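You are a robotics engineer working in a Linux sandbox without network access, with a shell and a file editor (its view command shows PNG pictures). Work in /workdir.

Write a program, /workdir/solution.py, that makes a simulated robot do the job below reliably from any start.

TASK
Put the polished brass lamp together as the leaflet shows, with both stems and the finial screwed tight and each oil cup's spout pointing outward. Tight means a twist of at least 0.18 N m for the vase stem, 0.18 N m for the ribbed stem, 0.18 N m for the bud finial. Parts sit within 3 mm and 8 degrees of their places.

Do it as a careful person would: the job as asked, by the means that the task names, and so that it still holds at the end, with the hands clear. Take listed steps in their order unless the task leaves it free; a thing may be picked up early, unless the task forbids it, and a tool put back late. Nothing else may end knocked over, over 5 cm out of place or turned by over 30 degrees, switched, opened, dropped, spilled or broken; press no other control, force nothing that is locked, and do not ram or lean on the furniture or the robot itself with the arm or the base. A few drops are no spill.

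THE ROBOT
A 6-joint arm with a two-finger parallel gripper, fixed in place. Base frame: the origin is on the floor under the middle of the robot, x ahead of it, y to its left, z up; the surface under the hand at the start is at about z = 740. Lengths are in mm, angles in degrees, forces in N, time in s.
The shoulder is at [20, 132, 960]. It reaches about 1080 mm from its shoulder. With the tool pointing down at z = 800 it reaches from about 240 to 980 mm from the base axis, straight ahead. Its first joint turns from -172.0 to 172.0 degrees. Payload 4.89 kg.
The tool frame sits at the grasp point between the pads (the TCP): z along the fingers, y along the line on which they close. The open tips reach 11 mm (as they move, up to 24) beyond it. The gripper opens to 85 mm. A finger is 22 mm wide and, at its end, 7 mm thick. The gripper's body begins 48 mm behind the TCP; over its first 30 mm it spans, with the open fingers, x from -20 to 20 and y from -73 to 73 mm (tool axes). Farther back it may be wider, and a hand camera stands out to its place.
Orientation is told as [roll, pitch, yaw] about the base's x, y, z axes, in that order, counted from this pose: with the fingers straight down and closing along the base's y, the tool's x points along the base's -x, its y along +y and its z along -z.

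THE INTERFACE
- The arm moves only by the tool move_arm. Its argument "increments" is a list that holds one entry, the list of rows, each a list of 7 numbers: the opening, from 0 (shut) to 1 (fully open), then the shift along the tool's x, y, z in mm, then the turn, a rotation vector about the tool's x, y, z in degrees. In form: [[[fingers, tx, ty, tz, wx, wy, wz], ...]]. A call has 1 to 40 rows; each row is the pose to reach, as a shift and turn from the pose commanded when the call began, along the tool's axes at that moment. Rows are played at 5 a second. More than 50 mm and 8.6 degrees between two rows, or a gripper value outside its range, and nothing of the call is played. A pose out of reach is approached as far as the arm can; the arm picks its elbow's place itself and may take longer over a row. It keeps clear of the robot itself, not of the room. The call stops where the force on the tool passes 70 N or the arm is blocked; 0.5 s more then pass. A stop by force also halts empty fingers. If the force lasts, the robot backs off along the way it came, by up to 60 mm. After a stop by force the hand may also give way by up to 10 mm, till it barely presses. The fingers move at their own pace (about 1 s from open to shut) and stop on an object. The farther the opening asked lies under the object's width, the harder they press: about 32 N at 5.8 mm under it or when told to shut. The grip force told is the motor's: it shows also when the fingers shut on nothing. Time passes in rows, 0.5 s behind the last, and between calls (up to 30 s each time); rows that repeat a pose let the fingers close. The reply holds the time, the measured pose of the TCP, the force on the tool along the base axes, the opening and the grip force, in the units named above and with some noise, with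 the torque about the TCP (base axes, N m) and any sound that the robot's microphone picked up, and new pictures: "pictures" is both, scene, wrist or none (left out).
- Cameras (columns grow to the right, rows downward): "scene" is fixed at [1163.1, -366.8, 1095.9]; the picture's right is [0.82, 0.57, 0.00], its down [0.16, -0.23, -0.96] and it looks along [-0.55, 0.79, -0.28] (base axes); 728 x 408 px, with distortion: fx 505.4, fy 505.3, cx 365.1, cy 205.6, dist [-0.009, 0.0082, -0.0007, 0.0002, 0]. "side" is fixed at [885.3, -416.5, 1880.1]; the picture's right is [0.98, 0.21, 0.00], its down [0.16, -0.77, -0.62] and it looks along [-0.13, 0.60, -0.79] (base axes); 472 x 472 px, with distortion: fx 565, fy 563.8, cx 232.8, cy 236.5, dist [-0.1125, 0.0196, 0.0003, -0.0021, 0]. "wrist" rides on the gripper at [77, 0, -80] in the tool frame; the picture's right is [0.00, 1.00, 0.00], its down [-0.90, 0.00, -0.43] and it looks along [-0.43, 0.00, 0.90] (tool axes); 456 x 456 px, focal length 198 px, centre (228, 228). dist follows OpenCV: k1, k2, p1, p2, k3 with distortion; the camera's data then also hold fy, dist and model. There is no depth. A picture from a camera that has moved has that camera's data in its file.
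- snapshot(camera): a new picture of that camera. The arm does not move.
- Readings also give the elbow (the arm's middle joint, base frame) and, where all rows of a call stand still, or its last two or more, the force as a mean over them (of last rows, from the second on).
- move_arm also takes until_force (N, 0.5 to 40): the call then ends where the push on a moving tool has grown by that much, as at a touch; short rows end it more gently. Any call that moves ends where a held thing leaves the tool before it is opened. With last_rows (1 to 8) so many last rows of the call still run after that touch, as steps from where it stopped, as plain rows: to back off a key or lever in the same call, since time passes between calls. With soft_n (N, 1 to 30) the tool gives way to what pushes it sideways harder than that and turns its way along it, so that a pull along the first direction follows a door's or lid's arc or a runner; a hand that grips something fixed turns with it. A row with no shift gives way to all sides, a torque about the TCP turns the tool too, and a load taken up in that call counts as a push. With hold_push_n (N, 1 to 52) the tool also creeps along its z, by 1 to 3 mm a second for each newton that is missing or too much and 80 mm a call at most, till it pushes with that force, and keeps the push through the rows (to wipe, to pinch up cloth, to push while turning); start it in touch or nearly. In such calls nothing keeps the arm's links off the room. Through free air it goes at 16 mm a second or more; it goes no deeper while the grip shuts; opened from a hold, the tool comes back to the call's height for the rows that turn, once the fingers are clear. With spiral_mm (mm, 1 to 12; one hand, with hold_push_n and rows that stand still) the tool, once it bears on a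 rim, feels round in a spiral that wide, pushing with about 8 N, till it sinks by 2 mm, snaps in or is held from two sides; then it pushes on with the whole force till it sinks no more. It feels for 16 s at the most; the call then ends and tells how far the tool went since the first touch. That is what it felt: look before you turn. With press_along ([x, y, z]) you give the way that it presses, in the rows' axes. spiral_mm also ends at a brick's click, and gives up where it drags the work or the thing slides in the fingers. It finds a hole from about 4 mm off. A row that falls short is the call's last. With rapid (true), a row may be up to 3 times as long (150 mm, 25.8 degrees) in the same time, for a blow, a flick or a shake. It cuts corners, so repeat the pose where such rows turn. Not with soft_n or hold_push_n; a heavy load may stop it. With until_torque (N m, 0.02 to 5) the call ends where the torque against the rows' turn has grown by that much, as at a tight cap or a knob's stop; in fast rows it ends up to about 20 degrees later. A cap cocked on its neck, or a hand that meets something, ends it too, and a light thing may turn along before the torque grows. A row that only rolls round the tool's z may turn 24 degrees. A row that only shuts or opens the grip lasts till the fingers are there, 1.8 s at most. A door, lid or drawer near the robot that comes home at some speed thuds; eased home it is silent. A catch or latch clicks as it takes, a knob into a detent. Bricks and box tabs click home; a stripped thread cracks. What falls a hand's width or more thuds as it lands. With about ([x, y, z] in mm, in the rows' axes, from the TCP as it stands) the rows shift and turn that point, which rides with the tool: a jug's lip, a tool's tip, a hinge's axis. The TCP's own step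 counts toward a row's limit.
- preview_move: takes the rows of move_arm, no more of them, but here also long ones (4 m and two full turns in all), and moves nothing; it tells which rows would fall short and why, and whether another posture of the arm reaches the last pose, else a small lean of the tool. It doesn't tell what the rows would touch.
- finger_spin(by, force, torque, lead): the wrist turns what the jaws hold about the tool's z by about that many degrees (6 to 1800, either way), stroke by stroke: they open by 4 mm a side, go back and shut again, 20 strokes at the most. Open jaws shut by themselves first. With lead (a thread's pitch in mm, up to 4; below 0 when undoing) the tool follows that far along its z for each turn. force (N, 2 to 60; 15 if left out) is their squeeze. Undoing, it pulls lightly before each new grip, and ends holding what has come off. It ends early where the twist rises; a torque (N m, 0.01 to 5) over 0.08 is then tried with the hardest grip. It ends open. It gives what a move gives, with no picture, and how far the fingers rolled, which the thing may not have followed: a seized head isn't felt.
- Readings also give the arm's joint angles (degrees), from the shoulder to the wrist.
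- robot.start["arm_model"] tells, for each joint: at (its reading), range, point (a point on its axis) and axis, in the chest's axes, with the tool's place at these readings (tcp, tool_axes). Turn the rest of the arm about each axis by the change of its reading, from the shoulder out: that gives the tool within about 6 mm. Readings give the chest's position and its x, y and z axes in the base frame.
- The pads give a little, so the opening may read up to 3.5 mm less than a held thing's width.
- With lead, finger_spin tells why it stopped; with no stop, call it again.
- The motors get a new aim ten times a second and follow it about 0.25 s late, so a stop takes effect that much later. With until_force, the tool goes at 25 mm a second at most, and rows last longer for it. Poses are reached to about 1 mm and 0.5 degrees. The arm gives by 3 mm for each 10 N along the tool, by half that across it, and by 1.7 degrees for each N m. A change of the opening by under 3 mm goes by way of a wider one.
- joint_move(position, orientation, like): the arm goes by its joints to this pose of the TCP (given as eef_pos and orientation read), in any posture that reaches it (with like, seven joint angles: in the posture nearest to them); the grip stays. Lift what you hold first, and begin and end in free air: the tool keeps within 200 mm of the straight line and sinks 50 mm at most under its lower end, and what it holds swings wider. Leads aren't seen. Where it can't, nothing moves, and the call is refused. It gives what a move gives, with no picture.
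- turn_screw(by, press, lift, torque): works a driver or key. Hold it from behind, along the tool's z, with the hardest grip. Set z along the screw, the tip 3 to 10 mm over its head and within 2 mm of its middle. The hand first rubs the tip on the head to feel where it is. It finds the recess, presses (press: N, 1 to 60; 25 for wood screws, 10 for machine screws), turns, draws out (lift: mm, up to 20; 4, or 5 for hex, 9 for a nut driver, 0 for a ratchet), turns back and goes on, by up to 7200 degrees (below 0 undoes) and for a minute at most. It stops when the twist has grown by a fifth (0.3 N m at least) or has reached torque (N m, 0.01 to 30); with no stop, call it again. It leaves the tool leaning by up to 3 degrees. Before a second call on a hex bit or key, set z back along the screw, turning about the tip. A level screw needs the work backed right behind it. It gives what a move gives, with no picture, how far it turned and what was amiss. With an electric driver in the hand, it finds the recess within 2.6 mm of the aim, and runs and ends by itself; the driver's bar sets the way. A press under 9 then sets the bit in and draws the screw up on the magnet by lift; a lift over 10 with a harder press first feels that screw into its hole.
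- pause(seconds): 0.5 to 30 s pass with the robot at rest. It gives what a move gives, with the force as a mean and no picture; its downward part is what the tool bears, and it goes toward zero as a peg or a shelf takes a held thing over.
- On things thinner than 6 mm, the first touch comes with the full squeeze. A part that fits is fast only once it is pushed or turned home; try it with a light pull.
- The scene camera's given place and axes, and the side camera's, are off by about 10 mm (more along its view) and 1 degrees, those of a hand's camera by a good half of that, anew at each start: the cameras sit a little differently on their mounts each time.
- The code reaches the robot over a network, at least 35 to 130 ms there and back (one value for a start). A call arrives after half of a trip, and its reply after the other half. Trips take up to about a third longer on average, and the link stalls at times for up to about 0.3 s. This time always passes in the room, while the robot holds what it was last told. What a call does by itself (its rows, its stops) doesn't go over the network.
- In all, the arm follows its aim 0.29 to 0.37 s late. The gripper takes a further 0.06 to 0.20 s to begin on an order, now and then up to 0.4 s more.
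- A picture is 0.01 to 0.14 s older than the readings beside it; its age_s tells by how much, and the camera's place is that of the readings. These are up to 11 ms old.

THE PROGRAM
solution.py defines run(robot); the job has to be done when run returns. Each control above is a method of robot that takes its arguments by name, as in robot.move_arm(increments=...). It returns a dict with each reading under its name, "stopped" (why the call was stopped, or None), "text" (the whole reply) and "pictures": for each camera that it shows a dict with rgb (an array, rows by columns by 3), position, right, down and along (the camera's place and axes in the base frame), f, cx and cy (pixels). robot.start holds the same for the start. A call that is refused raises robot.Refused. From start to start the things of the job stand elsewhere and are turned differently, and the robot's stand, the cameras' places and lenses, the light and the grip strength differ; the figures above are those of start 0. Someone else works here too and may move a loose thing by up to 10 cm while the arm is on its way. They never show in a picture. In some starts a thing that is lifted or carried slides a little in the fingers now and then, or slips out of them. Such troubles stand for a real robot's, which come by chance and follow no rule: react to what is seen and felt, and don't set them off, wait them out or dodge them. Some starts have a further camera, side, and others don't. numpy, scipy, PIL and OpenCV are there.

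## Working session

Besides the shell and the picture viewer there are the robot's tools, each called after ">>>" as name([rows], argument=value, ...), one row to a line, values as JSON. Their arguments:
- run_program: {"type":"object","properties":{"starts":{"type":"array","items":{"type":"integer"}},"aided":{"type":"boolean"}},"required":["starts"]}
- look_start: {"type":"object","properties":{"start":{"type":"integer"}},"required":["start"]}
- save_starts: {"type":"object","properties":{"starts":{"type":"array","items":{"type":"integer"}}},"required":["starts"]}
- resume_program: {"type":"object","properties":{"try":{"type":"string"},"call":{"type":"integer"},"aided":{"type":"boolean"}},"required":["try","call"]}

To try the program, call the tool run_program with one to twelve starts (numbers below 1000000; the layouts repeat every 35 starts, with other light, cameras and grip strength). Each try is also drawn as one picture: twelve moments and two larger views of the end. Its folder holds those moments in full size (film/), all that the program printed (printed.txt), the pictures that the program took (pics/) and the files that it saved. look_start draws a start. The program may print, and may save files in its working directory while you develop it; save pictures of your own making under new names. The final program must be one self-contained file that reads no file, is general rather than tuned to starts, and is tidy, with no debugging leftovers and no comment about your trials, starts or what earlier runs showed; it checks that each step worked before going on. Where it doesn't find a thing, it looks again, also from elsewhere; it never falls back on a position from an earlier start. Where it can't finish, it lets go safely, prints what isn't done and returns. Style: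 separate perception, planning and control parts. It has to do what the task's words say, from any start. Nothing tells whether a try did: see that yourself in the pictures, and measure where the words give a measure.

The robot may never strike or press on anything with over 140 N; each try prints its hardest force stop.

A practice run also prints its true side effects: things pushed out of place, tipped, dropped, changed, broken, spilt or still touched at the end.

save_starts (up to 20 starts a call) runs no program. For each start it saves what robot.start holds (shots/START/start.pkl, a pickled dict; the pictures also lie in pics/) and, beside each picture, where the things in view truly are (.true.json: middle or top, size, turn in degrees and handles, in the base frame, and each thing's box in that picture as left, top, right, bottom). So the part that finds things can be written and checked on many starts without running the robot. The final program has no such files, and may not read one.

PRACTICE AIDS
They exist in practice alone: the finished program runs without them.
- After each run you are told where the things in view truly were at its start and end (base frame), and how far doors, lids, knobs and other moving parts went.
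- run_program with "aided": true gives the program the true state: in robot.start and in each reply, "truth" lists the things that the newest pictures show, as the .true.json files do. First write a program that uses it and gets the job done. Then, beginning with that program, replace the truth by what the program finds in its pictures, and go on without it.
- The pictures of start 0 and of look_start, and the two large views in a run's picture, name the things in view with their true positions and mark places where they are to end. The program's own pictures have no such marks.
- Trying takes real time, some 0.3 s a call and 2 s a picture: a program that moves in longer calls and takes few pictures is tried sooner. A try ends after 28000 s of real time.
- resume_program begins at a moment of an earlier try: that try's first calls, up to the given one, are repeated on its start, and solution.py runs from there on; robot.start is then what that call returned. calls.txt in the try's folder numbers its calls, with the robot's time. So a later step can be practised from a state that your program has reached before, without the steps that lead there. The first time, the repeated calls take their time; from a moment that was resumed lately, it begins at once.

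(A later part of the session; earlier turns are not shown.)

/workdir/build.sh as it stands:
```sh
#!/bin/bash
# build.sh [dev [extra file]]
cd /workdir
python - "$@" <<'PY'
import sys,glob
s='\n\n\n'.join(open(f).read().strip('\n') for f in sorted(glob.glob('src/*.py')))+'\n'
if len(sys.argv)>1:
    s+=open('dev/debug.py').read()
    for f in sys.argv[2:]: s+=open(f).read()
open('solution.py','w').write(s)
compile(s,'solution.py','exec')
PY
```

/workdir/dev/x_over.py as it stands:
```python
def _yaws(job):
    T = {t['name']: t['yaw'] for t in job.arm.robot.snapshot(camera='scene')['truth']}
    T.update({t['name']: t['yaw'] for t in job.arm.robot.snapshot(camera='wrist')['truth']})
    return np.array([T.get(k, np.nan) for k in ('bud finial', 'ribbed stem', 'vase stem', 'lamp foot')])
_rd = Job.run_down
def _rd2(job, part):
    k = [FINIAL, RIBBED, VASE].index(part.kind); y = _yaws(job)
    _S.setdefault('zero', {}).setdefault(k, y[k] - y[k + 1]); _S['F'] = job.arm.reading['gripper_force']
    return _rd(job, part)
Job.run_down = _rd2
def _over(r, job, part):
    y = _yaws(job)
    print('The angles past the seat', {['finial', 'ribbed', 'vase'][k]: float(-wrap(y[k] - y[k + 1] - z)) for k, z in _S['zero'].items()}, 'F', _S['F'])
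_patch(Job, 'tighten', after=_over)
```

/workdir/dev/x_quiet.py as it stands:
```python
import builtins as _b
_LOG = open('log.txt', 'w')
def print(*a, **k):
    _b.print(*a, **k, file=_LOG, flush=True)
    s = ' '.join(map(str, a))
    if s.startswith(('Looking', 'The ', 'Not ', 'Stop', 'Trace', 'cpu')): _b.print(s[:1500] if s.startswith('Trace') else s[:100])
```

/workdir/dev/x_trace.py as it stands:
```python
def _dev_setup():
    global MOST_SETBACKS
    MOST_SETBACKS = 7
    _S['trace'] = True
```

View /workdir/tmp/f154.png

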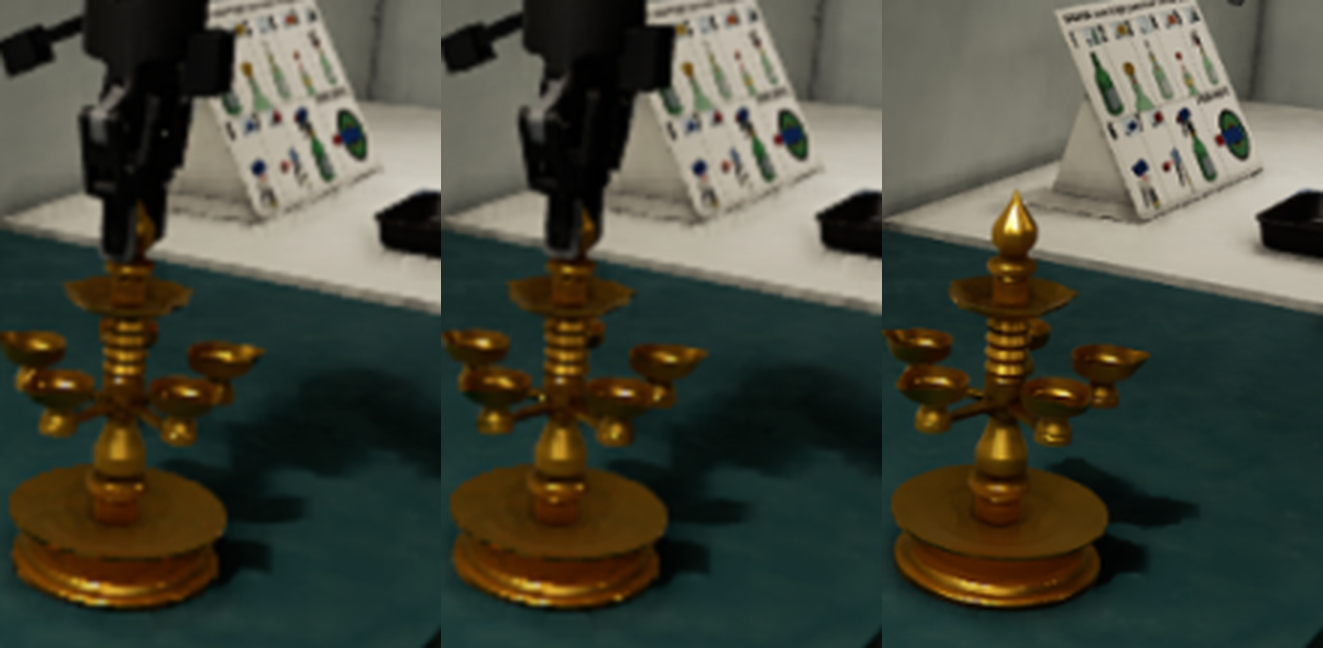

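```bash
cd /workdir; ./build.sh dev dev/x_trace.py dev/x_quiet.py dev/x_over.py
```

```text
(no output)
```

>>> run_program(starts=[156,154], aided=true)

```text
start 156: the program ran to its end; ended at 1200 s after 361 calls; force stops 0; side effects: none; picture: runs/038_start156/film.png
truly, at the start (base frame, mm): lamp foot middle [523.0, 575.0, 779.0], turned 2.0 degrees; drip plate middle [245.0, 551.0, 751.0], turned 151.0 degrees; large bead middle [75.0, 670.0, 747.0], turned 8.0 degrees; five-armed ring middle [361.0, 771.0, 751.0], turned 47.0 degrees; oil cup middle [465.0, 280.0, 754.0], turned 173.0 degrees; oil cup middle [574.0, 365.0, 754.0], turned 173.0 degrees; oil cup middle [595.0, 258.0, 754.0], turned 105.0 degrees; oil cup middle [470.0, 168.0, 754.0], turned 62.0 degrees; oil cup middle [747.0, 449.0, 754.0], turned -177.0 degrees; lipped bowl middle [361.0, 429.0, 752.0], turned 93.0 degrees; small bead middle [727.0, 241.0, 746.0], turned 104.0 degrees; vase stem middle [89.0, 757.0, 781.0], turned 37.0 degrees; ribbed stem middle [272.0, 865.0, 785.0], turned 154.0 degrees; bud finial middle [878.0, 255.0, 761.0], turned 34.0 degrees
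truly, at the end (base frame, mm): lamp foot middle [523.0, 574.0, 779.0], turned 1.0 degrees; drip plate middle [524.0, 575.0, 783.0], turned 131.0 degrees; large bead middle [523.0, 575.0, 801.0], turned -32.0 degrees; five-armed ring middle [525.0, 569.0, 870.0], turned 20.0 degrees; oil cup middle [468.0, 531.0, 879.0], turned -52.0 degrees; oil cup middle [542.0, 643.0, 879.0], turned 164.0 degrees; oil cup middle [548.0, 509.0, 879.0], turned 20.0 degrees; oil cup middle [593.0, 578.0, 879.0], turned 93.0 degrees; oil cup middle [464.0, 614.0, 879.0], turned -124.0 degrees; lipped bowl middle [523.0, 574.0, 938.0], turned 95.0 degrees; small bead middle [523.0, 574.0, 956.0], turned 130.0 degrees; vase stem middle [523.0, 574.0, 850.0], turned -20.0 degrees; ribbed stem middle [523.0, 574.0, 926.0], turned 102.0 degrees; bud finial middle [523.0, 574.0, 983.0], turned 35.0 degrees
The vase stem is screwed down to 0.47 N m.
The angles past the seat {'vase': 16.0} F 23.0
The ribbed stem is screwed down to 0.46 N m.
The angles past the seat {'vase': 16.0, 'ribbed': 19.0} F 23.1
Looking again: the oil cup is not under the hand
The bud finial is screwed down to 0.33 N m.
The angles past the seat {'vase': 17.0, 'ribbed': 20.0, 'finial': 27.0} F 23.0
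The lamp is together.
cpu 75 sim 1200.1 setbacks 0

start 154: the program ran to its end; ended at 1217 s after 357 calls; force stops 0; side effects: none; picture: runs/038_start154/film.png
truly, at the start (base frame, mm): lamp foot middle [429.0, 310.0, 779.0], turned 90.0 degrees; drip plate middle [311.0, 488.0, 751.0], turned 121.0 degrees; large bead middle [217.0, 586.0, 747.0], turned 123.0 degrees; five-armed ring middle [493.0, 662.0, 751.0], turned -54.0 degrees; oil cup middle [573.0, 405.0, 754.0], turned -150.0 degrees; oil cup middle [698.0, 317.0, 754.0], turned 121.0 degrees; oil cup middle [664.0, 239.0, 754.0], turned 66.0 degrees; oil cup middle [881.0, 315.0, 754.0], turned 47.0 degrees; oil cup middle [829.0, 180.0, 754.0], turned 144.0 degrees; lipped bowl middle [714.0, 440.0, 752.0], turned 126.0 degrees; small bead middle [811.0, 350.0, 746.0], turned -54.0 degrees; vase stem middle [275.0, 766.0, 781.0], turned 120.0 degrees; ribbed stem middle [241.0, 830.0, 785.0], turned -93.0 degrees; bud finial middle [731.0, 145.0, 761.0], turned -148.0 degrees
truly, at the end (base frame, mm): lamp foot middle [428.0, 309.0, 779.0], turned 87.0 degrees; drip plate middle [429.0, 309.0, 783.0], turned 98.0 degrees; large bead middle [429.0, 308.0, 801.0], turned 80.0 degrees; five-armed ring middle [423.0, 307.0, 870.0], turned -69.0 degrees; oil cup middle [384.0, 364.0, 879.0], turned -141.0 degrees; oil cup middle [363.0, 284.0, 879.0], turned -69.0 degrees; oil cup middle [497.0, 290.0, 879.0], turned 75.0 degrees; oil cup middle [432.0, 239.0, 879.0], turned 3.0 degrees; oil cup middle [467.0, 368.0, 879.0], turned 147.0 degrees; lipped bowl middle [429.0, 308.0, 938.0], turned 150.0 degrees; small bead middle [428.0, 308.0, 956.0], turned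 -44.0 degrees; vase stem middle [428.0, 309.0, 850.0], turned 52.0 degrees; ribbed stem middle [428.0, 309.0, 926.0], turned -158.0 degrees; bud finial middle [428.0, 309.0, 983.0], turned -156.0 degrees
The vase stem is screwed down to 0.50 N m.
The angles past the seat {'vase': 23.0} F 25.7
The ribbed stem is screwed down to 0.50 N m.
The angles past the seat {'vase': 24.0, 'ribbed': 22.0} F 25.3
The bud finial is screwed down to 0.40 N m.
The angles past the seat {'vase': 25.0, 'ribbed': 22.0, 'finial': 29.0} F 26.1
The lamp is together.
cpu 72 sim 1217.4 setbacks 0
```

```bash
cd /workdir; ./build.sh; cmp solution.py tmp/solution_035.py && echo same; grep -h finger_spin runs/038_start*/log.txt | cut -c1-200
```

```text
same
      [275.8] finger_spin [429.2, 309.6, 845.2] w 54.3 F [-0.6, -1.0, 0.3] fingers rolled: 1050.0 | strokes: 7
      [338.8] finger_spin [429.2, 310.0, 843.9] w 54.8 F [0.7, -0.3, 0.3] fingers rolled: 510.0 | strokes: 6
      [390.5] finger_spin [429.0, 308.7, 844.5] w 53.7 F [-0.8, -0.4, 1.3] fingers rolled: 359.0 | strokes: 5 | stopped: the twist at the wrist rose to the torque asked for
      [552.2] finger_spin [427.9, 309.3, 930.0] w 42.2 F [-0.7, -0.1, -0.7] fingers rolled: 1060.0 | strokes: 7
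      [626.1] finger_spin [428.5, 307.7, 931.0] w 41.7 F [0.0, 0.0, 0.3] fingers rolled: 619.0 | strokes: 7 | stopped: the twist at the wrist rose to the torque asked for
      [1056.4] finger_spin [428.4, 308.6, 994.6] w 43.1 F [0.0, 1.0, -0.9] fingers rolled: 1050.0 | strokes: 7
      [1118.2] finger_spin [428.7, 308.5, 991.5] w 42.2 F [0.7, 0.1, 0.0] fingers rolled: 900.0 | strokes: 6
      [1179.5] finger_spin [428.9, 308.9, 990.2] w 43.3 F [0.3, 0.7, -0.5] fingers rolled: 500.0 | strokes: 6 | stopped: it turns too hard, or the strokes slip, at about 0.40 N m
      [278.8] finger_spin [523.6, 574.7, 845.3] w 53.6 F [0.5, -0.1, -0.4] fingers rolled: 1050.0 | strokes: 7
      [330.7] finger_spin [523.5, 574.8, 844.1] w 53.3 F [0.3, -0.3, -1.2] fingers rolled: 422.0 | strokes: 5 | stopped: it turns too hard, or the strokes slip, at about 0.47 N m
      [477.5] finger_spin [523.4, 575.1, 927.3] w 42.6 F [0.6, -0.7, 0.4] fingers rolled: 1050.0 | strokes: 7
      [527.0] finger_spin [523.4, 574.1, 927.2] w 42.8 F [0.6, 0.7, -0.4] fingers rolled: 464.0 | strokes: 5 | stopped: it turns too hard, or the strokes slip, at about 0.46 N m
      [995.8] finger_spin [523.8, 574.8, 994.4] w 43.7 F [-1.0, 0.4, -1.3] fingers rolled: 1050.0 | strokes: 7
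      [1059.0] finger_spin [523.5, 574.1, 992.3] w 43.5 F [1.2, 0.3, -0.7] fingers rolled: 900.0 | strokes: 6
      [1118.4] finger_spin [523.7, 574.6, 990.7] w 43.4 F [0.3, 0.0, -0.1] fingers rolled: 367.0 | strokes: 7 | stopped: it turns too hard, or the strokes slip, at about 0.26 N m
      [1138.4] finger_spin [523.2, 574.4, 990.2] w 44.1 F [-0.5, 0.2, -0.5] fingers rolled: 200.0 | strokes: 3
      [1168.9] finger_spin [524.2, 574.3, 989.9] w 44.1 F [0.3, -0.4, 0.7] fingers rolled: 159.0 | strokes: 4 | stopped: it turns too hard, or the strokes slip, at about 0.33 N m
```

>>> run_program(starts=[159,160,161,162,163,164,165,166,167,168,169,170])

```text
start 159: the program ran to its end; ended at 1200 s after 369 calls; force stops 0; side effects: none; picture: runs/039_start159/film.png
truly, at the start (base frame, mm): lamp foot middle [412.0, 249.0, 779.0], turned -108.0 degrees; drip plate middle [236.0, 479.0, 751.0], turned 117.0 degrees; large bead middle [335.0, 702.0, 747.0], turned -48.0 degrees; five-armed ring middle [503.0, 714.0, 751.0], turned -48.0 degrees; oil cup middle [790.0, 21.0, 754.0], turned 8.0 degrees; oil cup middle [740.0, 394.0, 754.0], turned 70.0 degrees; oil cup middle [823.0, 106.0, 754.0], turned 55.0 degrees; oil cup middle [641.0, 349.0, 754.0], turned -28.0 degrees; oil cup middle [830.0, 337.0, 754.0], turned -144.0 degrees; lipped bowl middle [984.0, 114.0, 752.0], turned 12.0 degrees; small bead middle [703.0, 257.0, 746.0], turned -121.0 degrees; vase stem middle [404.0, 651.0, 781.0], turned 147.0 degrees; ribbed stem middle [419.0, 536.0, 785.0], turned 76.0 degrees; bud finial middle [676.0, 447.0, 761.0], turned -75.0 degrees
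truly, at the end (base frame, mm): lamp foot middle [420.0, 256.0, 779.0], turned -111.0 degrees; drip plate middle [421.0, 255.0, 783.0], turned 78.0 degrees; large bead middle [421.0, 255.0, 801.0], turned -92.0 degrees; five-armed ring middle [414.0, 253.0, 870.0], turned -73.0 degrees; oil cup middle [486.0, 232.0, 879.0], turned 70.0 degrees; oil cup middle [353.0, 235.0, 879.0], turned -73.0 degrees; oil cup middle [463.0, 311.0, 879.0], turned 143.0 degrees; oil cup middle [419.0, 184.0, 879.0], turned -1.0 degrees; oil cup middle [380.0, 313.0, 879.0], turned -145.0 degrees; lipped bowl middle [421.0, 257.0, 938.0], turned 3.0 degrees; small bead middle [420.0, 256.0, 956.0], turned -112.0 degrees; vase stem middle [420.0, 256.0, 850.0], turned 90.0 degrees; ribbed stem middle [420.0, 256.0, 926.0], turned 18.0 degrees; bud finial middle [420.0, 256.0, 983.0], turned -122.0 degrees
The vase stem is screwed down to 0.50 N m.
The ribbed stem is screwed down to 0.50 N m.
The bud finial is screwed down to 0.50 N m.
The lamp is together.

start 160: the program ran to its end; ended at 1213 s after 377 calls; force stops 0; side effects: none; picture: runs/039_start160/film.png
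truly, at the start (base frame, mm): lamp foot middle [551.0, -19.0, 779.0], turned -6.0 degrees; drip plate middle [687.0, 231.0, 751.0], turned 80.0 degrees; large bead middle [708.0, 98.0, 747.0], turned -1.0 degrees; five-armed ring middle [1044.0, 341.0, 751.0], turned 164.0 degrees; oil cup middle [634.0, -366.0, 754.0], turned -134.0 degrees; oil cup middle [973.0, -343.0, 754.0], turned 11.0 degrees; oil cup middle [563.0, -212.0, 754.0], turned -32.0 degrees; oil cup middle [843.0, -181.0, 754.0], turned 83.0 degrees; oil cup middle [759.0, -265.0, 754.0], turned -17.0 degrees; lipped bowl middle [844.0, 5.0, 752.0], turned 53.0 degrees; small bead middle [706.0, 32.0, 746.0], turned -56.0 degrees; vase stem middle [716.0, 359.0, 781.0], turned -113.0 degrees; ribbed stem middle [830.0, 129.0, 785.0], turned 115.0 degrees; bud finial middle [637.0, -199.0, 761.0], turned 0.0 degrees
truly, at the end (base frame, mm): lamp foot middle [503.0, -19.0, 779.0], turned -9.0 degrees; drip plate middle [503.0, -18.0, 783.0], turned 51.0 degrees; large bead middle [502.0, -18.0, 801.0], turned -24.0 degrees; five-armed ring middle [509.0, -16.0, 870.0], turned 105.0 degrees; oil cup middle [437.0, 7.0, 879.0], turned -111.0 degrees; oil cup middle [506.0, 52.0, 879.0], turned 176.0 degrees; oil cup middle [458.0, -72.0, 879.0], turned -40.0 degrees; oil cup middle [570.0, 0.0, 879.0], turned 105.0 degrees; oil cup middle [540.0, -77.0, 879.0], turned 33.0 degrees; lipped bowl middle [504.0, -18.0, 938.0], turned 37.0 degrees; small bead middle [503.0, -18.0, 956.0], turned -67.0 degrees; vase stem middle [503.0, -19.0, 850.0], turned -179.0 degrees; ribbed stem middle [503.0, -19.0, 926.0], turned 69.0 degrees; bud finial middle [503.0, -19.0, 983.0], turned -24.0 degrees
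The vase stem is screwed down to 0.50 N m.
The ribbed stem is screwed down to 0.50 N m.
The bud finial is screwed down to 0.50 N m.
The lamp is together.

start 161: the program ran to its end; ended at 1231 s after 387 calls; force stops 0; side effects: none; picture: runs/039_start161/film.png
truly, at the start (base frame, mm): lamp foot middle [589.0, 593.0, 779.0], turned 129.0 degrees; drip plate middle [192.0, 523.0, 751.0], turned -45.0 degrees; large bead middle [200.0, 721.0, 747.0], turned 92.0 degrees; five-armed ring middle [444.0, 751.0, 751.0], turned -53.0 degrees; oil cup middle [786.0, 394.0, 754.0], turned 156.0 degrees; oil cup middle [481.0, 485.0, 754.0], turned -22.0 degrees; oil cup middle [653.0, 452.0, 754.0], turned -139.0 degrees; oil cup middle [379.0, 496.0, 754.0], turned 36.0 degrees; oil cup middle [508.0, 373.0, 754.0], turned 43.0 degrees; lipped bowl middle [727.0, 272.0, 752.0], turned -166.0 degrees; small bead middle [894.0, 211.0, 746.0], turned 29.0 degrees; vase stem middle [367.0, 888.0, 781.0], turned 10.0 degrees; ribbed stem middle [274.0, 836.0, 785.0], turned -102.0 degrees; bud finial middle [679.0, 128.0, 761.0], turned -29.0 degrees
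truly, at the end (base frame, mm): lamp foot middle [589.0, 593.0, 779.0], turned 128.0 degrees; drip plate middle [590.0, 593.0, 783.0], turned -68.0 degrees; large bead middle [589.0, 592.0, 801.0], turned 61.0 degrees; five-armed ring middle [584.0, 590.0, 870.0], turned -51.0 degrees; oil cup middle [608.0, 662.0, 879.0], turned 164.0 degrees; oil cup middle [535.0, 549.0, 879.0], turned -51.0 degrees; oil cup middle [614.0, 528.0, 879.0], turned 21.0 degrees; oil cup middle [660.0, 596.0, 879.0], turned 93.0 degrees; oil cup middle [531.0, 632.0, 879.0], turned -123.0 degrees; lipped bowl middle [588.0, 594.0, 938.0], turned -122.0 degrees; small bead middle [589.0, 594.0, 956.0], turned 58.0 degrees; vase stem middle [589.0, 593.0, 850.0], turned -35.0 degrees; ribbed stem middle [589.0, 593.0, 926.0], turned -155.0 degrees; bud finial middle [589.0, 593.0, 983.0], turned -21.0 degrees
The vase stem is screwed down to 0.50 N m.
The ribbed stem is screwed down to 0.50 N m.
Looking again: the oil cup is not under the hand
The bud finial is screwed down to 0.47 N m.
The lamp is together.

start 162: the program ran to its end; ended at 1317 s after 413 calls; force stops 0; side effects: none; picture: runs/039_start162/film.png
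truly, at the start (base frame, mm): lamp foot middle [663.0, 588.0, 779.0], turned -70.0 degrees; drip plate middle [372.0, 574.0, 751.0], turned 126.0 degrees; large bead middle [149.0, 488.0, 747.0], turned -96.0 degrees; five-armed ring middle [437.0, 783.0, 751.0], turned -36.0 degrees; oil cup middle [445.0, 461.0, 754.0], turned -62.0 degrees; oil cup middle [748.0, 144.0, 754.0], turned 111.0 degrees; oil cup middle [782.0, 391.0, 754.0], turned -77.0 degrees; oil cup middle [482.0, 315.0, 754.0], turned -21.0 degrees; oil cup middle [580.0, 152.0, 754.0], turned 165.0 degrees; lipped bowl middle [656.0, 322.0, 752.0], turned 7.0 degrees; small bead middle [935.0, 485.0, 746.0], turned 153.0 degrees; vase stem middle [177.0, 754.0, 781.0], turned 102.0 degrees; ribbed stem middle [488.0, 897.0, 785.0], turned -42.0 degrees; bud finial middle [592.0, 397.0, 761.0], turned 39.0 degrees
truly, at the end (base frame, mm): lamp foot middle [657.0, 581.0, 779.0], turned -70.0 degrees; drip plate middle [657.0, 581.0, 783.0], turned 112.0 degrees; large bead middle [658.0, 581.0, 801.0], turned -126.0 degrees; five-armed ring middle [652.0, 578.0, 870.0], turned -56.0 degrees; oil cup middle [602.0, 624.0, 879.0], turned -128.0 degrees; oil cup middle [728.0, 579.0, 879.0], turned 89.0 degrees; oil cup middle [599.0, 542.0, 879.0], turned -56.0 degrees; oil cup middle [677.0, 514.0, 879.0], turned 16.0 degrees; oil cup middle [681.0, 648.0, 879.0], turned 160.0 degrees; lipped bowl middle [657.0, 582.0, 938.0], turned 20.0 degrees; small bead middle [657.0, 582.0, 956.0], turned 163.0 degrees; vase stem middle [657.0, 581.0, 850.0], turned 40.0 degrees; ribbed stem middle [657.0, 581.0, 926.0], turned -86.0 degrees; bud finial middle [657.0, 581.0, 983.0], turned 12.0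 degrees
The vase stem is screwed down to 0.50 N m.
The ribbed stem is screwed down to 0.50 N m.
Looking again: the bud finial did not come to its seat
The bud finial is screwed down to 0.48 N m.
The lamp is together.

start 163: the program ran to its end; ended at 1181 s after 360 calls; force stops 0; side effects: none; picture: runs/039_start163/film.png
truly, at the start (base frame, mm): lamp foot middle [709.0, 137.0, 779.0], turned -92.0 degrees; drip plate middle [478.0, 130.0, 751.0], turned 134.0 degrees; large bead middle [490.0, 303.0, 747.0], turned 62.0 degrees; five-armed ring middle [743.0, 346.0, 751.0], turned -55.0 degrees; oil cup middle [459.0, -117.0, 754.0], turned 136.0 degrees; oil cup middle [544.0, -283.0, 754.0], turned -153.0 degrees; oil cup middle [859.0, -330.0, 754.0], turned 25.0 degrees; oil cup middle [658.0, 19.0, 754.0], turned -6.0 degrees; oil cup middle [912.0, -138.0, 754.0], turned 131.0 degrees; lipped bowl middle [754.0, -19.0, 752.0], turned -100.0 degrees; small bead middle [586.0, -147.0, 746.0], turned 4.0 degrees; vase stem middle [574.0, 581.0, 781.0], turned -53.0 degrees; ribbed stem middle [775.0, 501.0, 785.0], turned -138.0 degrees; bud finial middle [609.0, -62.0, 761.0], turned -161.0 degrees
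truly, at the end (base frame, mm): lamp foot middle [710.0, 137.0, 779.0], turned -92.0 degrees; drip plate middle [711.0, 137.0, 783.0], turned 134.0 degrees; large bead middle [710.0, 137.0, 801.0], turned 37.0 degrees; five-armed ring middle [704.0, 138.0, 870.0], turned -87.0 degrees; oil cup middle [685.0, 204.0, 879.0], turned -157.0 degrees; oil cup middle [640.0, 134.0, 879.0], turned -86.0 degrees; oil cup middle [769.0, 100.0, 879.0], turned 57.0 degrees; oil cup middle [765.0, 182.0, 879.0], turned 128.0 degrees; oil cup middle [692.0, 70.0, 879.0], turned -13.0 degrees; lipped bowl middle [709.0, 136.0, 938.0], turned -85.0 degrees; small bead middle [710.0, 136.0, 956.0], turned 35.0 degrees; vase stem middle [710.0, 137.0, 850.0], turned -118.0 degrees; ribbed stem middle [710.0, 137.0, 926.0], turned 168.0 degrees; bud finial middle [710.0, 137.0, 983.0], turned -175.0 degrees
The vase stem is screwed down to 0.50 N m.
The ribbed stem is screwed down to 0.50 N m.
The bud finial is screwed down to 0.50 N m.
The lamp is together.

start 164: the program ran to its end; ended at 1254 s after 409 calls; force stops 0; side effects: none; picture: runs/039_start164/film.png
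truly, at the start (base frame, mm): lamp foot middle [563.0, 469.0, 779.0], turned 20.0 degrees; drip plate middle [267.0, 540.0, 751.0], turned -42.0 degrees; large bead middle [156.0, 679.0, 747.0], turned -6.0 degrees; five-armed ring middle [455.0, 642.0, 751.0], turned -56.0 degrees; oil cup middle [680.0, 127.0, 754.0], turned 28.0 degrees; oil cup middle [522.0, 266.0, 754.0], turned 149.0 degrees; oil cup middle [475.0, 123.0, 754.0], turned -64.0 degrees; oil cup middle [336.0, 407.0, 754.0], turned -50.0 degrees; oil cup middle [624.0, 70.0, 754.0], turned 147.0 degrees; lipped bowl middle [833.0, 232.0, 752.0], turned 35.0 degrees; small bead middle [574.0, 207.0, 746.0], turned -60.0 degrees; vase stem middle [123.0, 606.0, 781.0], turned 158.0 degrees; ribbed stem middle [352.0, 750.0, 785.0], turned 98.0 degrees; bud finial middle [893.0, 423.0, 761.0], turned 91.0 degrees
truly, at the end (base frame, mm): lamp foot middle [563.0, 469.0, 779.0], turned 20.0 degrees; drip plate middle [563.0, 470.0, 783.0], turned -62.0 degrees; large bead middle [564.0, 470.0, 801.0], turned -44.0 degrees; five-armed ring middle [557.0, 466.0, 870.0], turned -60.0 degrees; oil cup middle [632.0, 461.0, 879.0], turned 84.0 degrees; oil cup middle [511.0, 516.0, 879.0], turned -132.0 degrees; oil cup middle [502.0, 434.0, 879.0], turned -60.0 degrees; oil cup middle [577.0, 399.0, 879.0], turned 12.0 degrees; oil cup middle [592.0, 533.0, 879.0], turned 155.0 degrees; lipped bowl middle [562.0, 469.0, 938.0], turned 88.0 degrees; small bead middle [562.0, 469.0, 956.0], turned -43.0 degrees; vase stem middle [563.0, 469.0, 850.0], turned 92.0 degrees; ribbed stem middle [563.0, 469.0, 926.0], turned 43.0 degrees; bud finial middle [563.0, 469.0, 983.0], turned 68.0 degrees
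Looking again: the part has slipped in the fingers, or out of them
The vase stem is screwed down to 0.50 N m.
The ribbed stem is screwed down to 0.50 N m.
The bud finial is screwed down to 0.50 N m.
The lamp is together.

start 165: the program ran to its end; ended at 1493 s after 514 calls; force stops 0; side effects: none; picture: runs/039_start165/film.png
truly, at the start (base frame, mm): lamp foot middle [501.0, 488.0, 779.0], turned 42.0 degrees; drip plate middle [332.0, 632.0, 751.0], turned -44.0 degrees; large bead middle [433.0, 933.0, 747.0], turned 20.0 degrees; five-armed ring middle [538.0, 727.0, 751.0], turned -52.0 degrees; oil cup middle [731.0, 428.0, 754.0], turned -75.0 degrees; oil cup middle [590.0, 341.0, 754.0], turned 96.0 degrees; oil cup middle [618.0, 548.0, 754.0], turned -32.0 degrees; oil cup middle [711.0, 597.0, 754.0], turned 129.0 degrees; oil cup middle [981.0, 334.0, 754.0], turned 165.0 degrees; lipped bowl middle [897.0, 413.0, 752.0], turned -31.0 degrees; small bead middle [779.0, 237.0, 746.0], turned 65.0 degrees; vase stem middle [219.0, 748.0, 781.0], turned 48.0 degrees; ribbed stem middle [364.0, 459.0, 785.0], turned -14.0 degrees; bud finial middle [848.0, 233.0, 761.0], turned 146.0 degrees
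truly, at the end (base frame, mm): lamp foot middle [501.0, 488.0, 779.0], turned 42.0 degrees; drip plate middle [502.0, 487.0, 783.0], turned -64.0 degrees; large bead middle [502.0, 488.0, 801.0], turned -6.0 degrees; five-armed ring middle [496.0, 485.0, 870.0], turned -66.0 degrees; oil cup middle [437.0, 458.0, 879.0], turned -66.0 degrees; oil cup middle [571.0, 472.0, 879.0], turned 78.0 degrees; oil cup middle [509.0, 417.0, 879.0], turned 5.0 degrees; oil cup middle [537.0, 548.0, 879.0], turned 150.0 degrees; oil cup middle [454.0, 539.0, 879.0], turned -137.0 degrees; lipped bowl middle [501.0, 487.0, 938.0], turned 4.0 degrees; small bead middle [501.0, 487.0, 956.0], turned 100.0 degrees; vase stem middle [501.0, 488.0, 850.0], turned -4.0 degrees; ribbed stem middle [501.0, 488.0, 926.0], turned -60.0 degrees; bud finial middle [501.0, 488.0, 983.0], turned 24.0 degrees
The vase stem is screwed down to 0.50 N m.
The ribbed stem is screwed down to 0.50 N m.
Looking again: the part has slipped in the fingers, or out of them
Looking again: no free spot for the bud finial
Looking again: the part has slipped in the fingers, or out of them
Looking again: stopped in row 3: the held thing left the tool; the commanded pose is now the measured one
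The bud finial is screwed down to 0.50 N m.
The lamp is together.

start 166: the program ran to its end; ended at 1133 s after 374 calls; force stops 0; side effects: none; picture: runs/039_start166/film.png
truly, at the start (base frame, mm): lamp foot middle [651.0, 481.0, 779.0], turned 45.0 degrees; drip plate middle [308.0, 510.0, 751.0], turned 5.0 degrees; large bead middle [371.0, 888.0, 747.0], turned 20.0 degrees; five-armed ring middle [485.0, 667.0, 751.0], turned 131.0 degrees; oil cup middle [473.0, 380.0, 754.0], turned 61.0 degrees; oil cup middle [615.0, 232.0, 754.0], turned 121.0 degrees; oil cup middle [544.0, 157.0, 754.0], turned 179.0 degrees; oil cup middle [819.0, 287.0, 754.0], turned 36.0 degrees; oil cup middle [533.0, 291.0, 754.0], turned 117.0 degrees; lipped bowl middle [943.0, 240.0, 752.0], turned 176.0 degrees; small bead middle [689.0, 363.0, 746.0], turned 77.0 degrees; vase stem middle [308.0, 832.0, 781.0], turned 157.0 degrees; ribbed stem middle [216.0, 615.0, 785.0], turned -53.0 degrees; bud finial middle [773.0, 401.0, 761.0], turned -98.0 degrees
truly, at the end (base frame, mm): lamp foot middle [651.0, 481.0, 779.0], turned 45.0 degrees; drip plate middle [652.0, 481.0, 783.0], turned -14.0 degrees; large bead middle [651.0, 481.0, 801.0], turned -36.0 degrees; five-armed ring middle [658.0, 480.0, 870.0], turned 82.0 degrees; oil cup middle [664.0, 411.0, 879.0], turned 10.0 degrees; oil cup middle [682.0, 545.0, 879.0], turned 154.0 degrees; oil cup middle [600.0, 529.0, 879.0], turned -134.0 degrees; oil cup middle [722.0, 472.0, 879.0], turned 83.0 degrees; oil cup middle [589.0, 447.0, 879.0], turned -62.0 degrees; lipped bowl middle [651.0, 481.0, 938.0], turned -129.0 degrees; small bead middle [652.0, 480.0, 956.0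], turned 81.0 degrees; vase stem middle [651.0, 481.0, 850.0], turned 93.0 degrees; ribbed stem middle [651.0, 481.0, 926.0], turned -109.0 degrees; bud finial middle [651.0, 481.0, 983.0], turned -121.0 degrees
The vase stem is screwed down to 0.50 N m.
The ribbed stem is screwed down to 0.50 N m.
The bud finial is screwed down to 0.50 N m.
The lamp is together.

start 167: the program ran to its end; ended at 1254 s after 430 calls; force stops 0; side effects: none; picture: runs/039_start167/film.png
truly, at the start (base frame, mm): lamp foot middle [605.0, 500.0, 779.0], turned 43.0 degrees; drip plate middle [331.0, 454.0, 751.0], turned 132.0 degrees; large bead middle [229.0, 838.0, 747.0], turned 127.0 degrees; five-armed ring middle [490.0, 680.0, 751.0], turned 82.0 degrees; oil cup middle [681.0, 403.0, 754.0], turned -40.0 degrees; oil cup middle [470.0, 275.0, 754.0], turned 49.0 degrees; oil cup middle [847.0, 183.0, 754.0], turned -30.0 degrees; oil cup middle [470.0, 397.0, 754.0], turned -86.0 degrees; oil cup middle [602.0, 171.0, 754.0], turned -171.0 degrees; lipped bowl middle [807.0, 372.0, 752.0], turned -92.0 degrees; small bead middle [932.0, 156.0, 746.0], turned -125.0 degrees; vase stem middle [428.0, 889.0, 781.0], turned 91.0 degrees; ribbed stem middle [694.0, 637.0, 785.0], turned 94.0 degrees; bud finial middle [888.0, 452.0, 761.0], turned -140.0 degrees
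truly, at the end (base frame, mm): lamp foot middle [604.0, 500.0, 779.0], turned 42.0 degrees; drip plate middle [604.0, 499.0, 783.0], turned 121.0 degrees; large bead middle [604.0, 500.0, 801.0], turned 87.0 degrees; five-armed ring middle [611.0, 499.0, 870.0], turned 85.0 degrees; oil cup middle [631.0, 565.0, 879.0], turned 158.0 degrees; oil cup middle [675.0, 494.0, 879.0], turned 84.0 degrees; oil cup middle [621.0, 431.0, 879.0], turned 14.0 degrees; oil cup middle [544.0, 463.0, 879.0], turned -58.0 degrees; oil cup middle [551.0, 545.0, 879.0], turned -131.0 degrees; lipped bowl middle [605.0, 500.0, 938.0], turned -55.0 degrees; small bead middle [605.0, 500.0, 956.0], turned -95.0 degrees; vase stem middle [604.0, 500.0, 850.0], turned 42.0 degrees; ribbed stem middle [604.0, 500.0, 926.0], turned 66.0 degrees; bud finial middle [604.0, 500.0, 983.0], turned -157.0 degrees
The vase stem is screwed down to 0.50 N m.
The ribbed stem is screwed down to 0.50 N m.
Looking again: the oil cup is not under the hand
The bud finial is screwed down to 0.50 N m.
The lamp is together.

start 168: the program ran to its end; ended at 1154 s after 367 calls; force stops 0; side effects: none; picture: runs/039_start168/film.png
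truly, at the start (base frame, mm): lamp foot middle [236.0, 399.0, 779.0], turned 56.0 degrees; drip plate middle [449.0, 301.0, 751.0], turned -41.0 degrees; large bead middle [323.0, 503.0, 747.0], turned -173.0 degrees; five-armed ring middle [88.0, 659.0, 751.0], turned 66.0 degrees; oil cup middle [583.0, 209.0, 754.0], turned -35.0 degrees; oil cup middle [688.0, 64.0, 754.0], turned -103.0 degrees; oil cup middle [872.0, 154.0, 754.0], turned -122.0 degrees; oil cup middle [564.0, 477.0, 754.0], turned -45.0 degrees; oil cup middle [920.0, 290.0, 754.0], turned -176.0 degrees; lipped bowl middle [750.0, 283.0, 752.0], turned -54.0 degrees; small bead middle [750.0, 139.0, 746.0], turned -137.0 degrees; vase stem middle [350.0, 639.0, 781.0], turned -98.0 degrees; ribbed stem middle [489.0, 458.0, 785.0], turned -53.0 degrees; bud finial middle [691.0, 224.0, 761.0], turned -167.0 degrees
truly, at the end (base frame, mm): lamp foot middle [239.0, 406.0, 779.0], turned 53.0 degrees; drip plate middle [239.0, 407.0, 783.0], turned -14.0 degrees; large bead middle [239.0, 407.0, 801.0], turned -176.0 degrees; five-armed ring middle [242.0, 400.0, 870.0], turned 29.0 degrees; oil cup middle [273.0, 344.0, 879.0], turned 29.0 degrees; oil cup middle [175.0, 436.0, 879.0], turned -115.0 degrees; oil cup middle [247.0, 475.0, 879.0], turned 173.0 degrees; oil cup middle [191.0, 354.0, 879.0], turned -43.0 degrees; oil cup middle [308.0, 419.0, 879.0], turned 100.0 degrees; lipped bowl middle [240.0, 406.0, 938.0], turned -40.0 degrees; small bead middle [239.0, 406.0, 956.0], turned -89.0 degrees; vase stem middle [239.0, 406.0, 850.0], turned -135.0 degrees; ribbed stem middle [239.0, 406.0, 926.0], turned -71.0 degrees; bud finial middle [239.0, 406.0, 983.0], turned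 -165.0 degrees
The vase stem is screwed down to 0.50 N m.
The ribbed stem is screwed down to 0.50 N m.
The bud finial is screwed down to 0.50 N m.
The lamp is together.

start 169: the program ran to its end; ended at 1228 s after 380 calls; force stops 0; side effects: none; picture: runs/039_start169/film.png
truly, at the start (base frame, mm): lamp foot middle [687.0, 490.0, 779.0], turned 110.0 degrees; drip plate middle [249.0, 510.0, 751.0], turned -25.0 degrees; large bead middle [566.0, 397.0, 747.0], turned 3.0 degrees; five-armed ring middle [513.0, 646.0, 751.0], turned 97.0 degrees; oil cup middle [599.0, 218.0, 754.0], turned -77.0 degrees; oil cup middle [657.0, 158.0, 754.0], turned -176.0 degrees; oil cup middle [939.0, 23.0, 754.0], turned -53.0 degrees; oil cup middle [684.0, 283.0, 754.0], turned -144.0 degrees; oil cup middle [1041.0, 118.0, 754.0], turned -44.0 degrees; lipped bowl middle [819.0, 352.0, 752.0], turned -81.0 degrees; small bead middle [954.0, 273.0, 746.0], turned -4.0 degrees; vase stem middle [325.0, 698.0, 781.0], turned 95.0 degrees; ribbed stem middle [440.0, 787.0, 785.0], turned 44.0 degrees; bud finial middle [1012.0, 442.0, 761.0], turned 124.0 degrees
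truly, at the end (base frame, mm): lamp foot middle [687.0, 490.0, 779.0], turned 111.0 degrees; drip plate middle [687.0, 491.0, 783.0], turned -54.0 degrees; large bead middle [687.0, 491.0, 801.0], turned 3.0 degrees; five-armed ring middle [692.0, 489.0, 870.0], turned 83.0 degrees; oil cup middle [625.0, 457.0, 879.0], turned -62.0 degrees; oil cup middle [716.0, 554.0, 879.0], turned 155.0 degrees; oil cup middle [699.0, 421.0, 879.0], turned 11.0 degrees; oil cup middle [635.0, 539.0, 879.0], turned -133.0 degrees; oil cup middle [756.0, 481.0, 879.0], turned 82.0 degrees; lipped bowl middle [687.0, 491.0, 938.0], turned -58.0 degrees; small bead middle [686.0, 491.0, 956.0], turned 14.0 degrees; vase stem middle [687.0, 490.0, 850.0], turned 43.0 degrees; ribbed stem middle [687.0, 490.0, 926.0], turned -14.0 degrees; bud finial middle [687.0, 490.0, 983.0], turned 97.0 degrees
The vase stem is screwed down to 0.50 N m.
The ribbed stem is screwed down to 0.50 N m.
The bud finial is screwed down to 0.50 N m.
The lamp is together.

start 170: the program ran to its end; ended at 1119 s after 467 calls; force stops 0; side effects: none; picture: runs/039_start170/film.png
truly, at the start (base frame, mm): lamp foot middle [717.0, 574.0, 779.0], turned 27.0 degrees; drip plate middle [307.0, 485.0, 751.0], turned -118.0 degrees; large bead middle [337.0, 692.0, 747.0], turned -131.0 degrees; five-armed ring middle [529.0, 663.0, 751.0], turned -47.0 degrees; oil cup middle [591.0, 335.0, 754.0], turned 134.0 degrees; oil cup middle [486.0, 524.0, 754.0], turned 78.0 degrees; oil cup middle [821.0, 276.0, 754.0], turned -95.0 degrees; oil cup middle [889.0, 143.0, 754.0], turned -102.0 degrees; oil cup middle [660.0, 207.0, 754.0], turned -128.0 degrees; lipped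 bowl middle [801.0, 433.0, 752.0], turned -51.0 degrees; small bead middle [945.0, 404.0, 746.0], turned -15.0 degrees; vase stem middle [400.0, 612.0, 781.0], turned -130.0 degrees; ribbed stem middle [428.0, 760.0, 785.0], turned 165.0 degrees; bud finial middle [863.0, 543.0, 761.0], turned -127.0 degrees
truly, at the end (base frame, mm): lamp foot middle [775.0, 574.0, 779.0], turned 26.0 degrees; drip plate middle [307.0, 485.0, 751.0], turned -118.0 degrees; large bead middle [337.0, 692.0, 747.0], turned -131.0 degrees; five-armed ring middle [529.0, 663.0, 751.0], turned -47.0 degrees; oil cup middle [591.0, 335.0, 754.0], turned 134.0 degrees; oil cup middle [486.0, 524.0, 754.0], turned 78.0 degrees; oil cup middle [821.0, 276.0, 754.0], turned -95.0 degrees; oil cup middle [889.0, 143.0, 754.0], turned -102.0 degrees; oil cup middle [660.0, 207.0, 754.0], turned -128.0 degrees; lipped bowl middle [726.0, 301.0, 752.0], turned -57.0 degrees; small bead middle [825.0, 351.0, 746.0], turned -35.0 degrees; vase stem middle [400.0, 612.0, 781.0], turned -130.0 degrees; ribbed stem middle [428.0, 760.0, 785.0], turned 165.0 degrees; bud finial middle [863.0, 543.0, 761.0], turned -127.0 degrees
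Looking again: something has been moved near the bud finial
Looking again: the hand met something on its way to the bud finial
Looking again: the hand met something on its way to the bud finial
Looking again: the hand met something on its way to the bud finial
Looking again: the hand met something on its way to the bud finial
Looking again: the hand met something on its way to the bud finial
Looking again: the hand met something on its way to the bud finial
Looking again: the hand met something on its way to the bud finial
Looking again: the hand met something on its way to the bud finial
Looking again: the hand met something on its way to the bud finial
Looking again: the hand met something on its way to the bud finial
Looking again: the hand met something on its way to the bud finial
Looking again: the hand met something on its way to the bud finial
Looking again: the hand met something on its way to the bud finial
Not put on: drip plate, large bead, vase stem, five-armed ring, ribbed stem, oil cup, oil cup, oil cup, oil cup, oil cup, lipped bowl, small bead, bud finial
```

View /workdir/runs/039_start170/film.png

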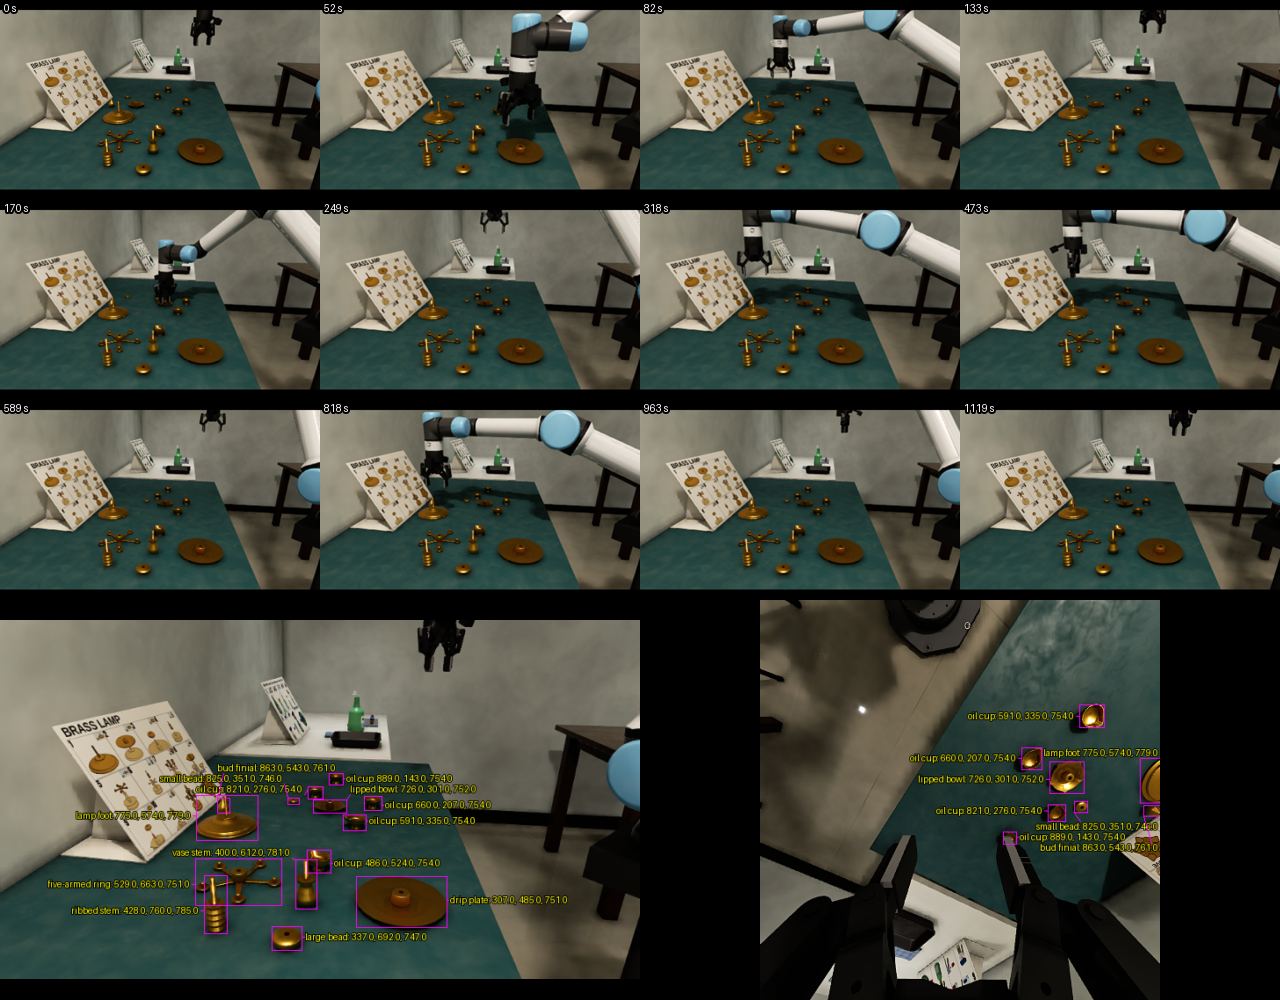

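```bash
cd /workdir; head -175 runs/039_start170/calls.txt | tail -110 | awk '{printf "%s %s %s | ", $1,$2,substr($4,1,4)}'; echo; ls runs/039_start170/pics | grep png | head -60 | tr '\n' ' '; cat runs/039_start170/pics/$(ls runs/039_start170/pics | grep json | sed -n 30p)
```

```text
66 152.7 move | 67 152.7 snap | 68 155.1 move | 69 156.4 move | 70 157.7 move | 71 159.7 move | 72 161.4 move | 73 164.5 move | 74 168.3 move | 75 170.1 move | 76 171.8 move | 77 175.4 move | 78 177.6 move | 79 177.6 snap | 80 180.8 move | 81 182.7 move | 82 182.8 snap | 83 184.7 move | 84 186.0 move | 85 187.4 move | 86 188.7 move | 87 190.0 move | 88 191.3 move | 89 192.7 move | 90 194.4 move | 91 196.1 move | 92 198.4 move | 93 201.9 move | 94 203.7 move | 95 205.2 move | 96 208.1 move | 97 210.0 move | 98 210.1 snap | 99 213.4 move | 100 216.6 move | 101 216.7 snap | 102 220.3 move | 103 222.1 move | 104 224.0 move | 105 230.3 move | 106 232.5 move | 107 232.6 snap | 108 234.9 move | 109 235.0 snap | 110 237.4 move | 111 237.5 snap | 112 239.9 move | 113 239.9 snap | 114 242.3 move | 115 242.4 snap | 116 248.8 move | 117 248.9 snap | 118 251.3 move | 119 251.4 snap | 120 253.9 move | 121 254.0 snap | 122 259.4 move | 123 259.4 snap | 124 263.8 move | 125 263.9 snap | 126 267.1 move | 127 275.9 move | 128 277.6 move | 129 277.7 snap | 130 281.3 move | 131 283.0 move | 132 285.0 move | 133 288.9 move | 134 290.8 move | 135 290.9 snap | 136 293.3 move | 137 293.4 snap | 138 295.8 move | 139 295.9 snap | 140 298.3 move | 141 298.3 snap | 142 300.7 move | 143 300.8 snap | 144 306.9 move | 145 306.9 snap | 146 309.3 move | 147 309.4 snap | 148 311.8 move | 149 311.9 snap | 150 318.0 move | 151 318.1 snap | 152 327.6 move | 153 329.2 move | 154 329.2 snap | 155 333.0 move | 156 341.7 move |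 157 343.4 move | 158 343.5 snap | 159 347.1 move | 160 348.9 move | 161 350.8 move | 162 358.6 move | 163 360.7 move | 164 360.8 snap | 165 363.0 move | 166 363.1 snap | 167 365.3 move | 168 365.4 snap | 169 367.6 move | 170 367.6 snap | 171 369.8 move | 172 369.9 snap | 173 375.5 move | 174 375.6 snap | 175 377.8 move | 
000_scene.png 000_side.png 000_wrist.png 001_wrist.png 003_wrist.png 006_wrist.png 008_wrist.png 011_wrist.png 013_wrist.png 016_wrist.png 018_wrist.png 021_wrist.png 023_wrist.png 026_wrist.png 028_wrist.png 031_wrist.png 033_wrist.png 036_wrist.png 038_wrist.png 041_wrist.png 044_wrist.png 047_wrist.png 050_wrist.png 053_wrist.png 056_wrist.png 058_wrist.png 062_wrist.png 064_wrist.png 067_wrist.png 069_wrist.png 072_wrist.png 074_wrist.png 076_wrist.png 079_wrist.png 081_wrist.png 085_wrist.png 099_wrist.png 103_wrist.png 121_wrist.png 125_wrist.png 132_wrist.png 134_wrist.png 136_wrist.png 138_wrist.png 140_wrist.png 143_wrist.png 145_wrist.png 147_wrist.png 149_wrist.png 152_wrist.png 156_wrist.png 163_wrist.png 165_wrist.png 167_wrist.png 170_wrist.png 172_wrist.png 174_wrist.png 176_wrist.png 178_wrist.png 181_wrist.png {"position": [61.7, 626.9, 1189.2], "right": [-0.0928, -0.9957, -0.0029], "down": [-0.8967, 0.0823, 0.4349], "along": [-0.4328, 0.0429, -0.9005], "f": 198.5, "cx": 228.0, "cy": 228.0, "age_s": 0.047}
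```

```bash
cd /workdir; d=runs/039_start170/pics; for n in 152 156 181; do cat $d/${n}_wrist.json; echo; done; ls $d | grep png | sed -n 60,85p | tr '\n' ' '; python - <<'E'
from PIL import Image
import glob
fs=sorted(glob.glob('/workdir/runs/039_start170/pics/*_wrist.png'))
names=[f.split('/')[-1][:3] for f in fs]
i=names.index('152'); j=names.index('181')
sel=[fs[i],fs[i+1],fs[j+1],fs[j+2]]
print(sel)
M=Image.new('RGB',(2*684,2*684))
for k,f in enumerate(sel): M.paste(Image.open(f).convert('RGB').point(lambda v:255*(v/255)**.7).resize((684,684),Image.LANCZOS),(684*(k%2),684*(k//2)))
M.save('/workdir/tmp/w170.png')
E
```

```text
{"position": [860.5, 539.3, 899.8], "right": [0.7028, -0.7115, -0.0048], "down": [-0.6396, -0.6348, 0.4334], "along": [-0.3115, -0.3015, -0.9012], "f": 198.5, "cx": 228.0, "cy": 228.0, "age_s": 0.033}
{"position": [872.2, 538.2, 933.1], "right": [-0.3395, -0.9406, -0.001], "down": [-0.9307, 0.336, -0.1447], "along": [0.1363, -0.0482, -0.9895], "f": 198.5, "cx": 228.0, "cy": 228.0, "age_s": 0.02}
{"position": [811.3, 528.9, 1024.1], "right": [-0.4856, -0.8742, 0.0029], "down": [-0.7902, 0.4404, 0.4261], "along": [-0.3738, 0.2046, -0.9047], "f": 198.5, "cx": 228.0, "cy": 228.0, "age_s": 0.038}
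181_wrist.png 184_wrist.png 189_wrist.png 196_wrist.png 198_wrist.png 200_wrist.png 202_wrist.png 204_wrist.png 206_wrist.png 208_wrist.png 211_wrist.png 213_wrist.png 215_wrist.png 217_wrist.png 220_wrist.png 222_wrist.png 225_wrist.png 227_wrist.png 230_wrist.png 232_wrist.png 236_wrist.png 243_wrist.png 245_wrist.png 247_wrist.png 249_wrist.png 251_wrist.png ['/workdir/runs/039_start170/pics/152_wrist.png', '/workdir/runs/039_start170/pics/156_wrist.png', '/workdir/runs/039_start170/pics/184_wrist.png', '/workdir/runs/039_start170/pics/189_wrist.png']
```

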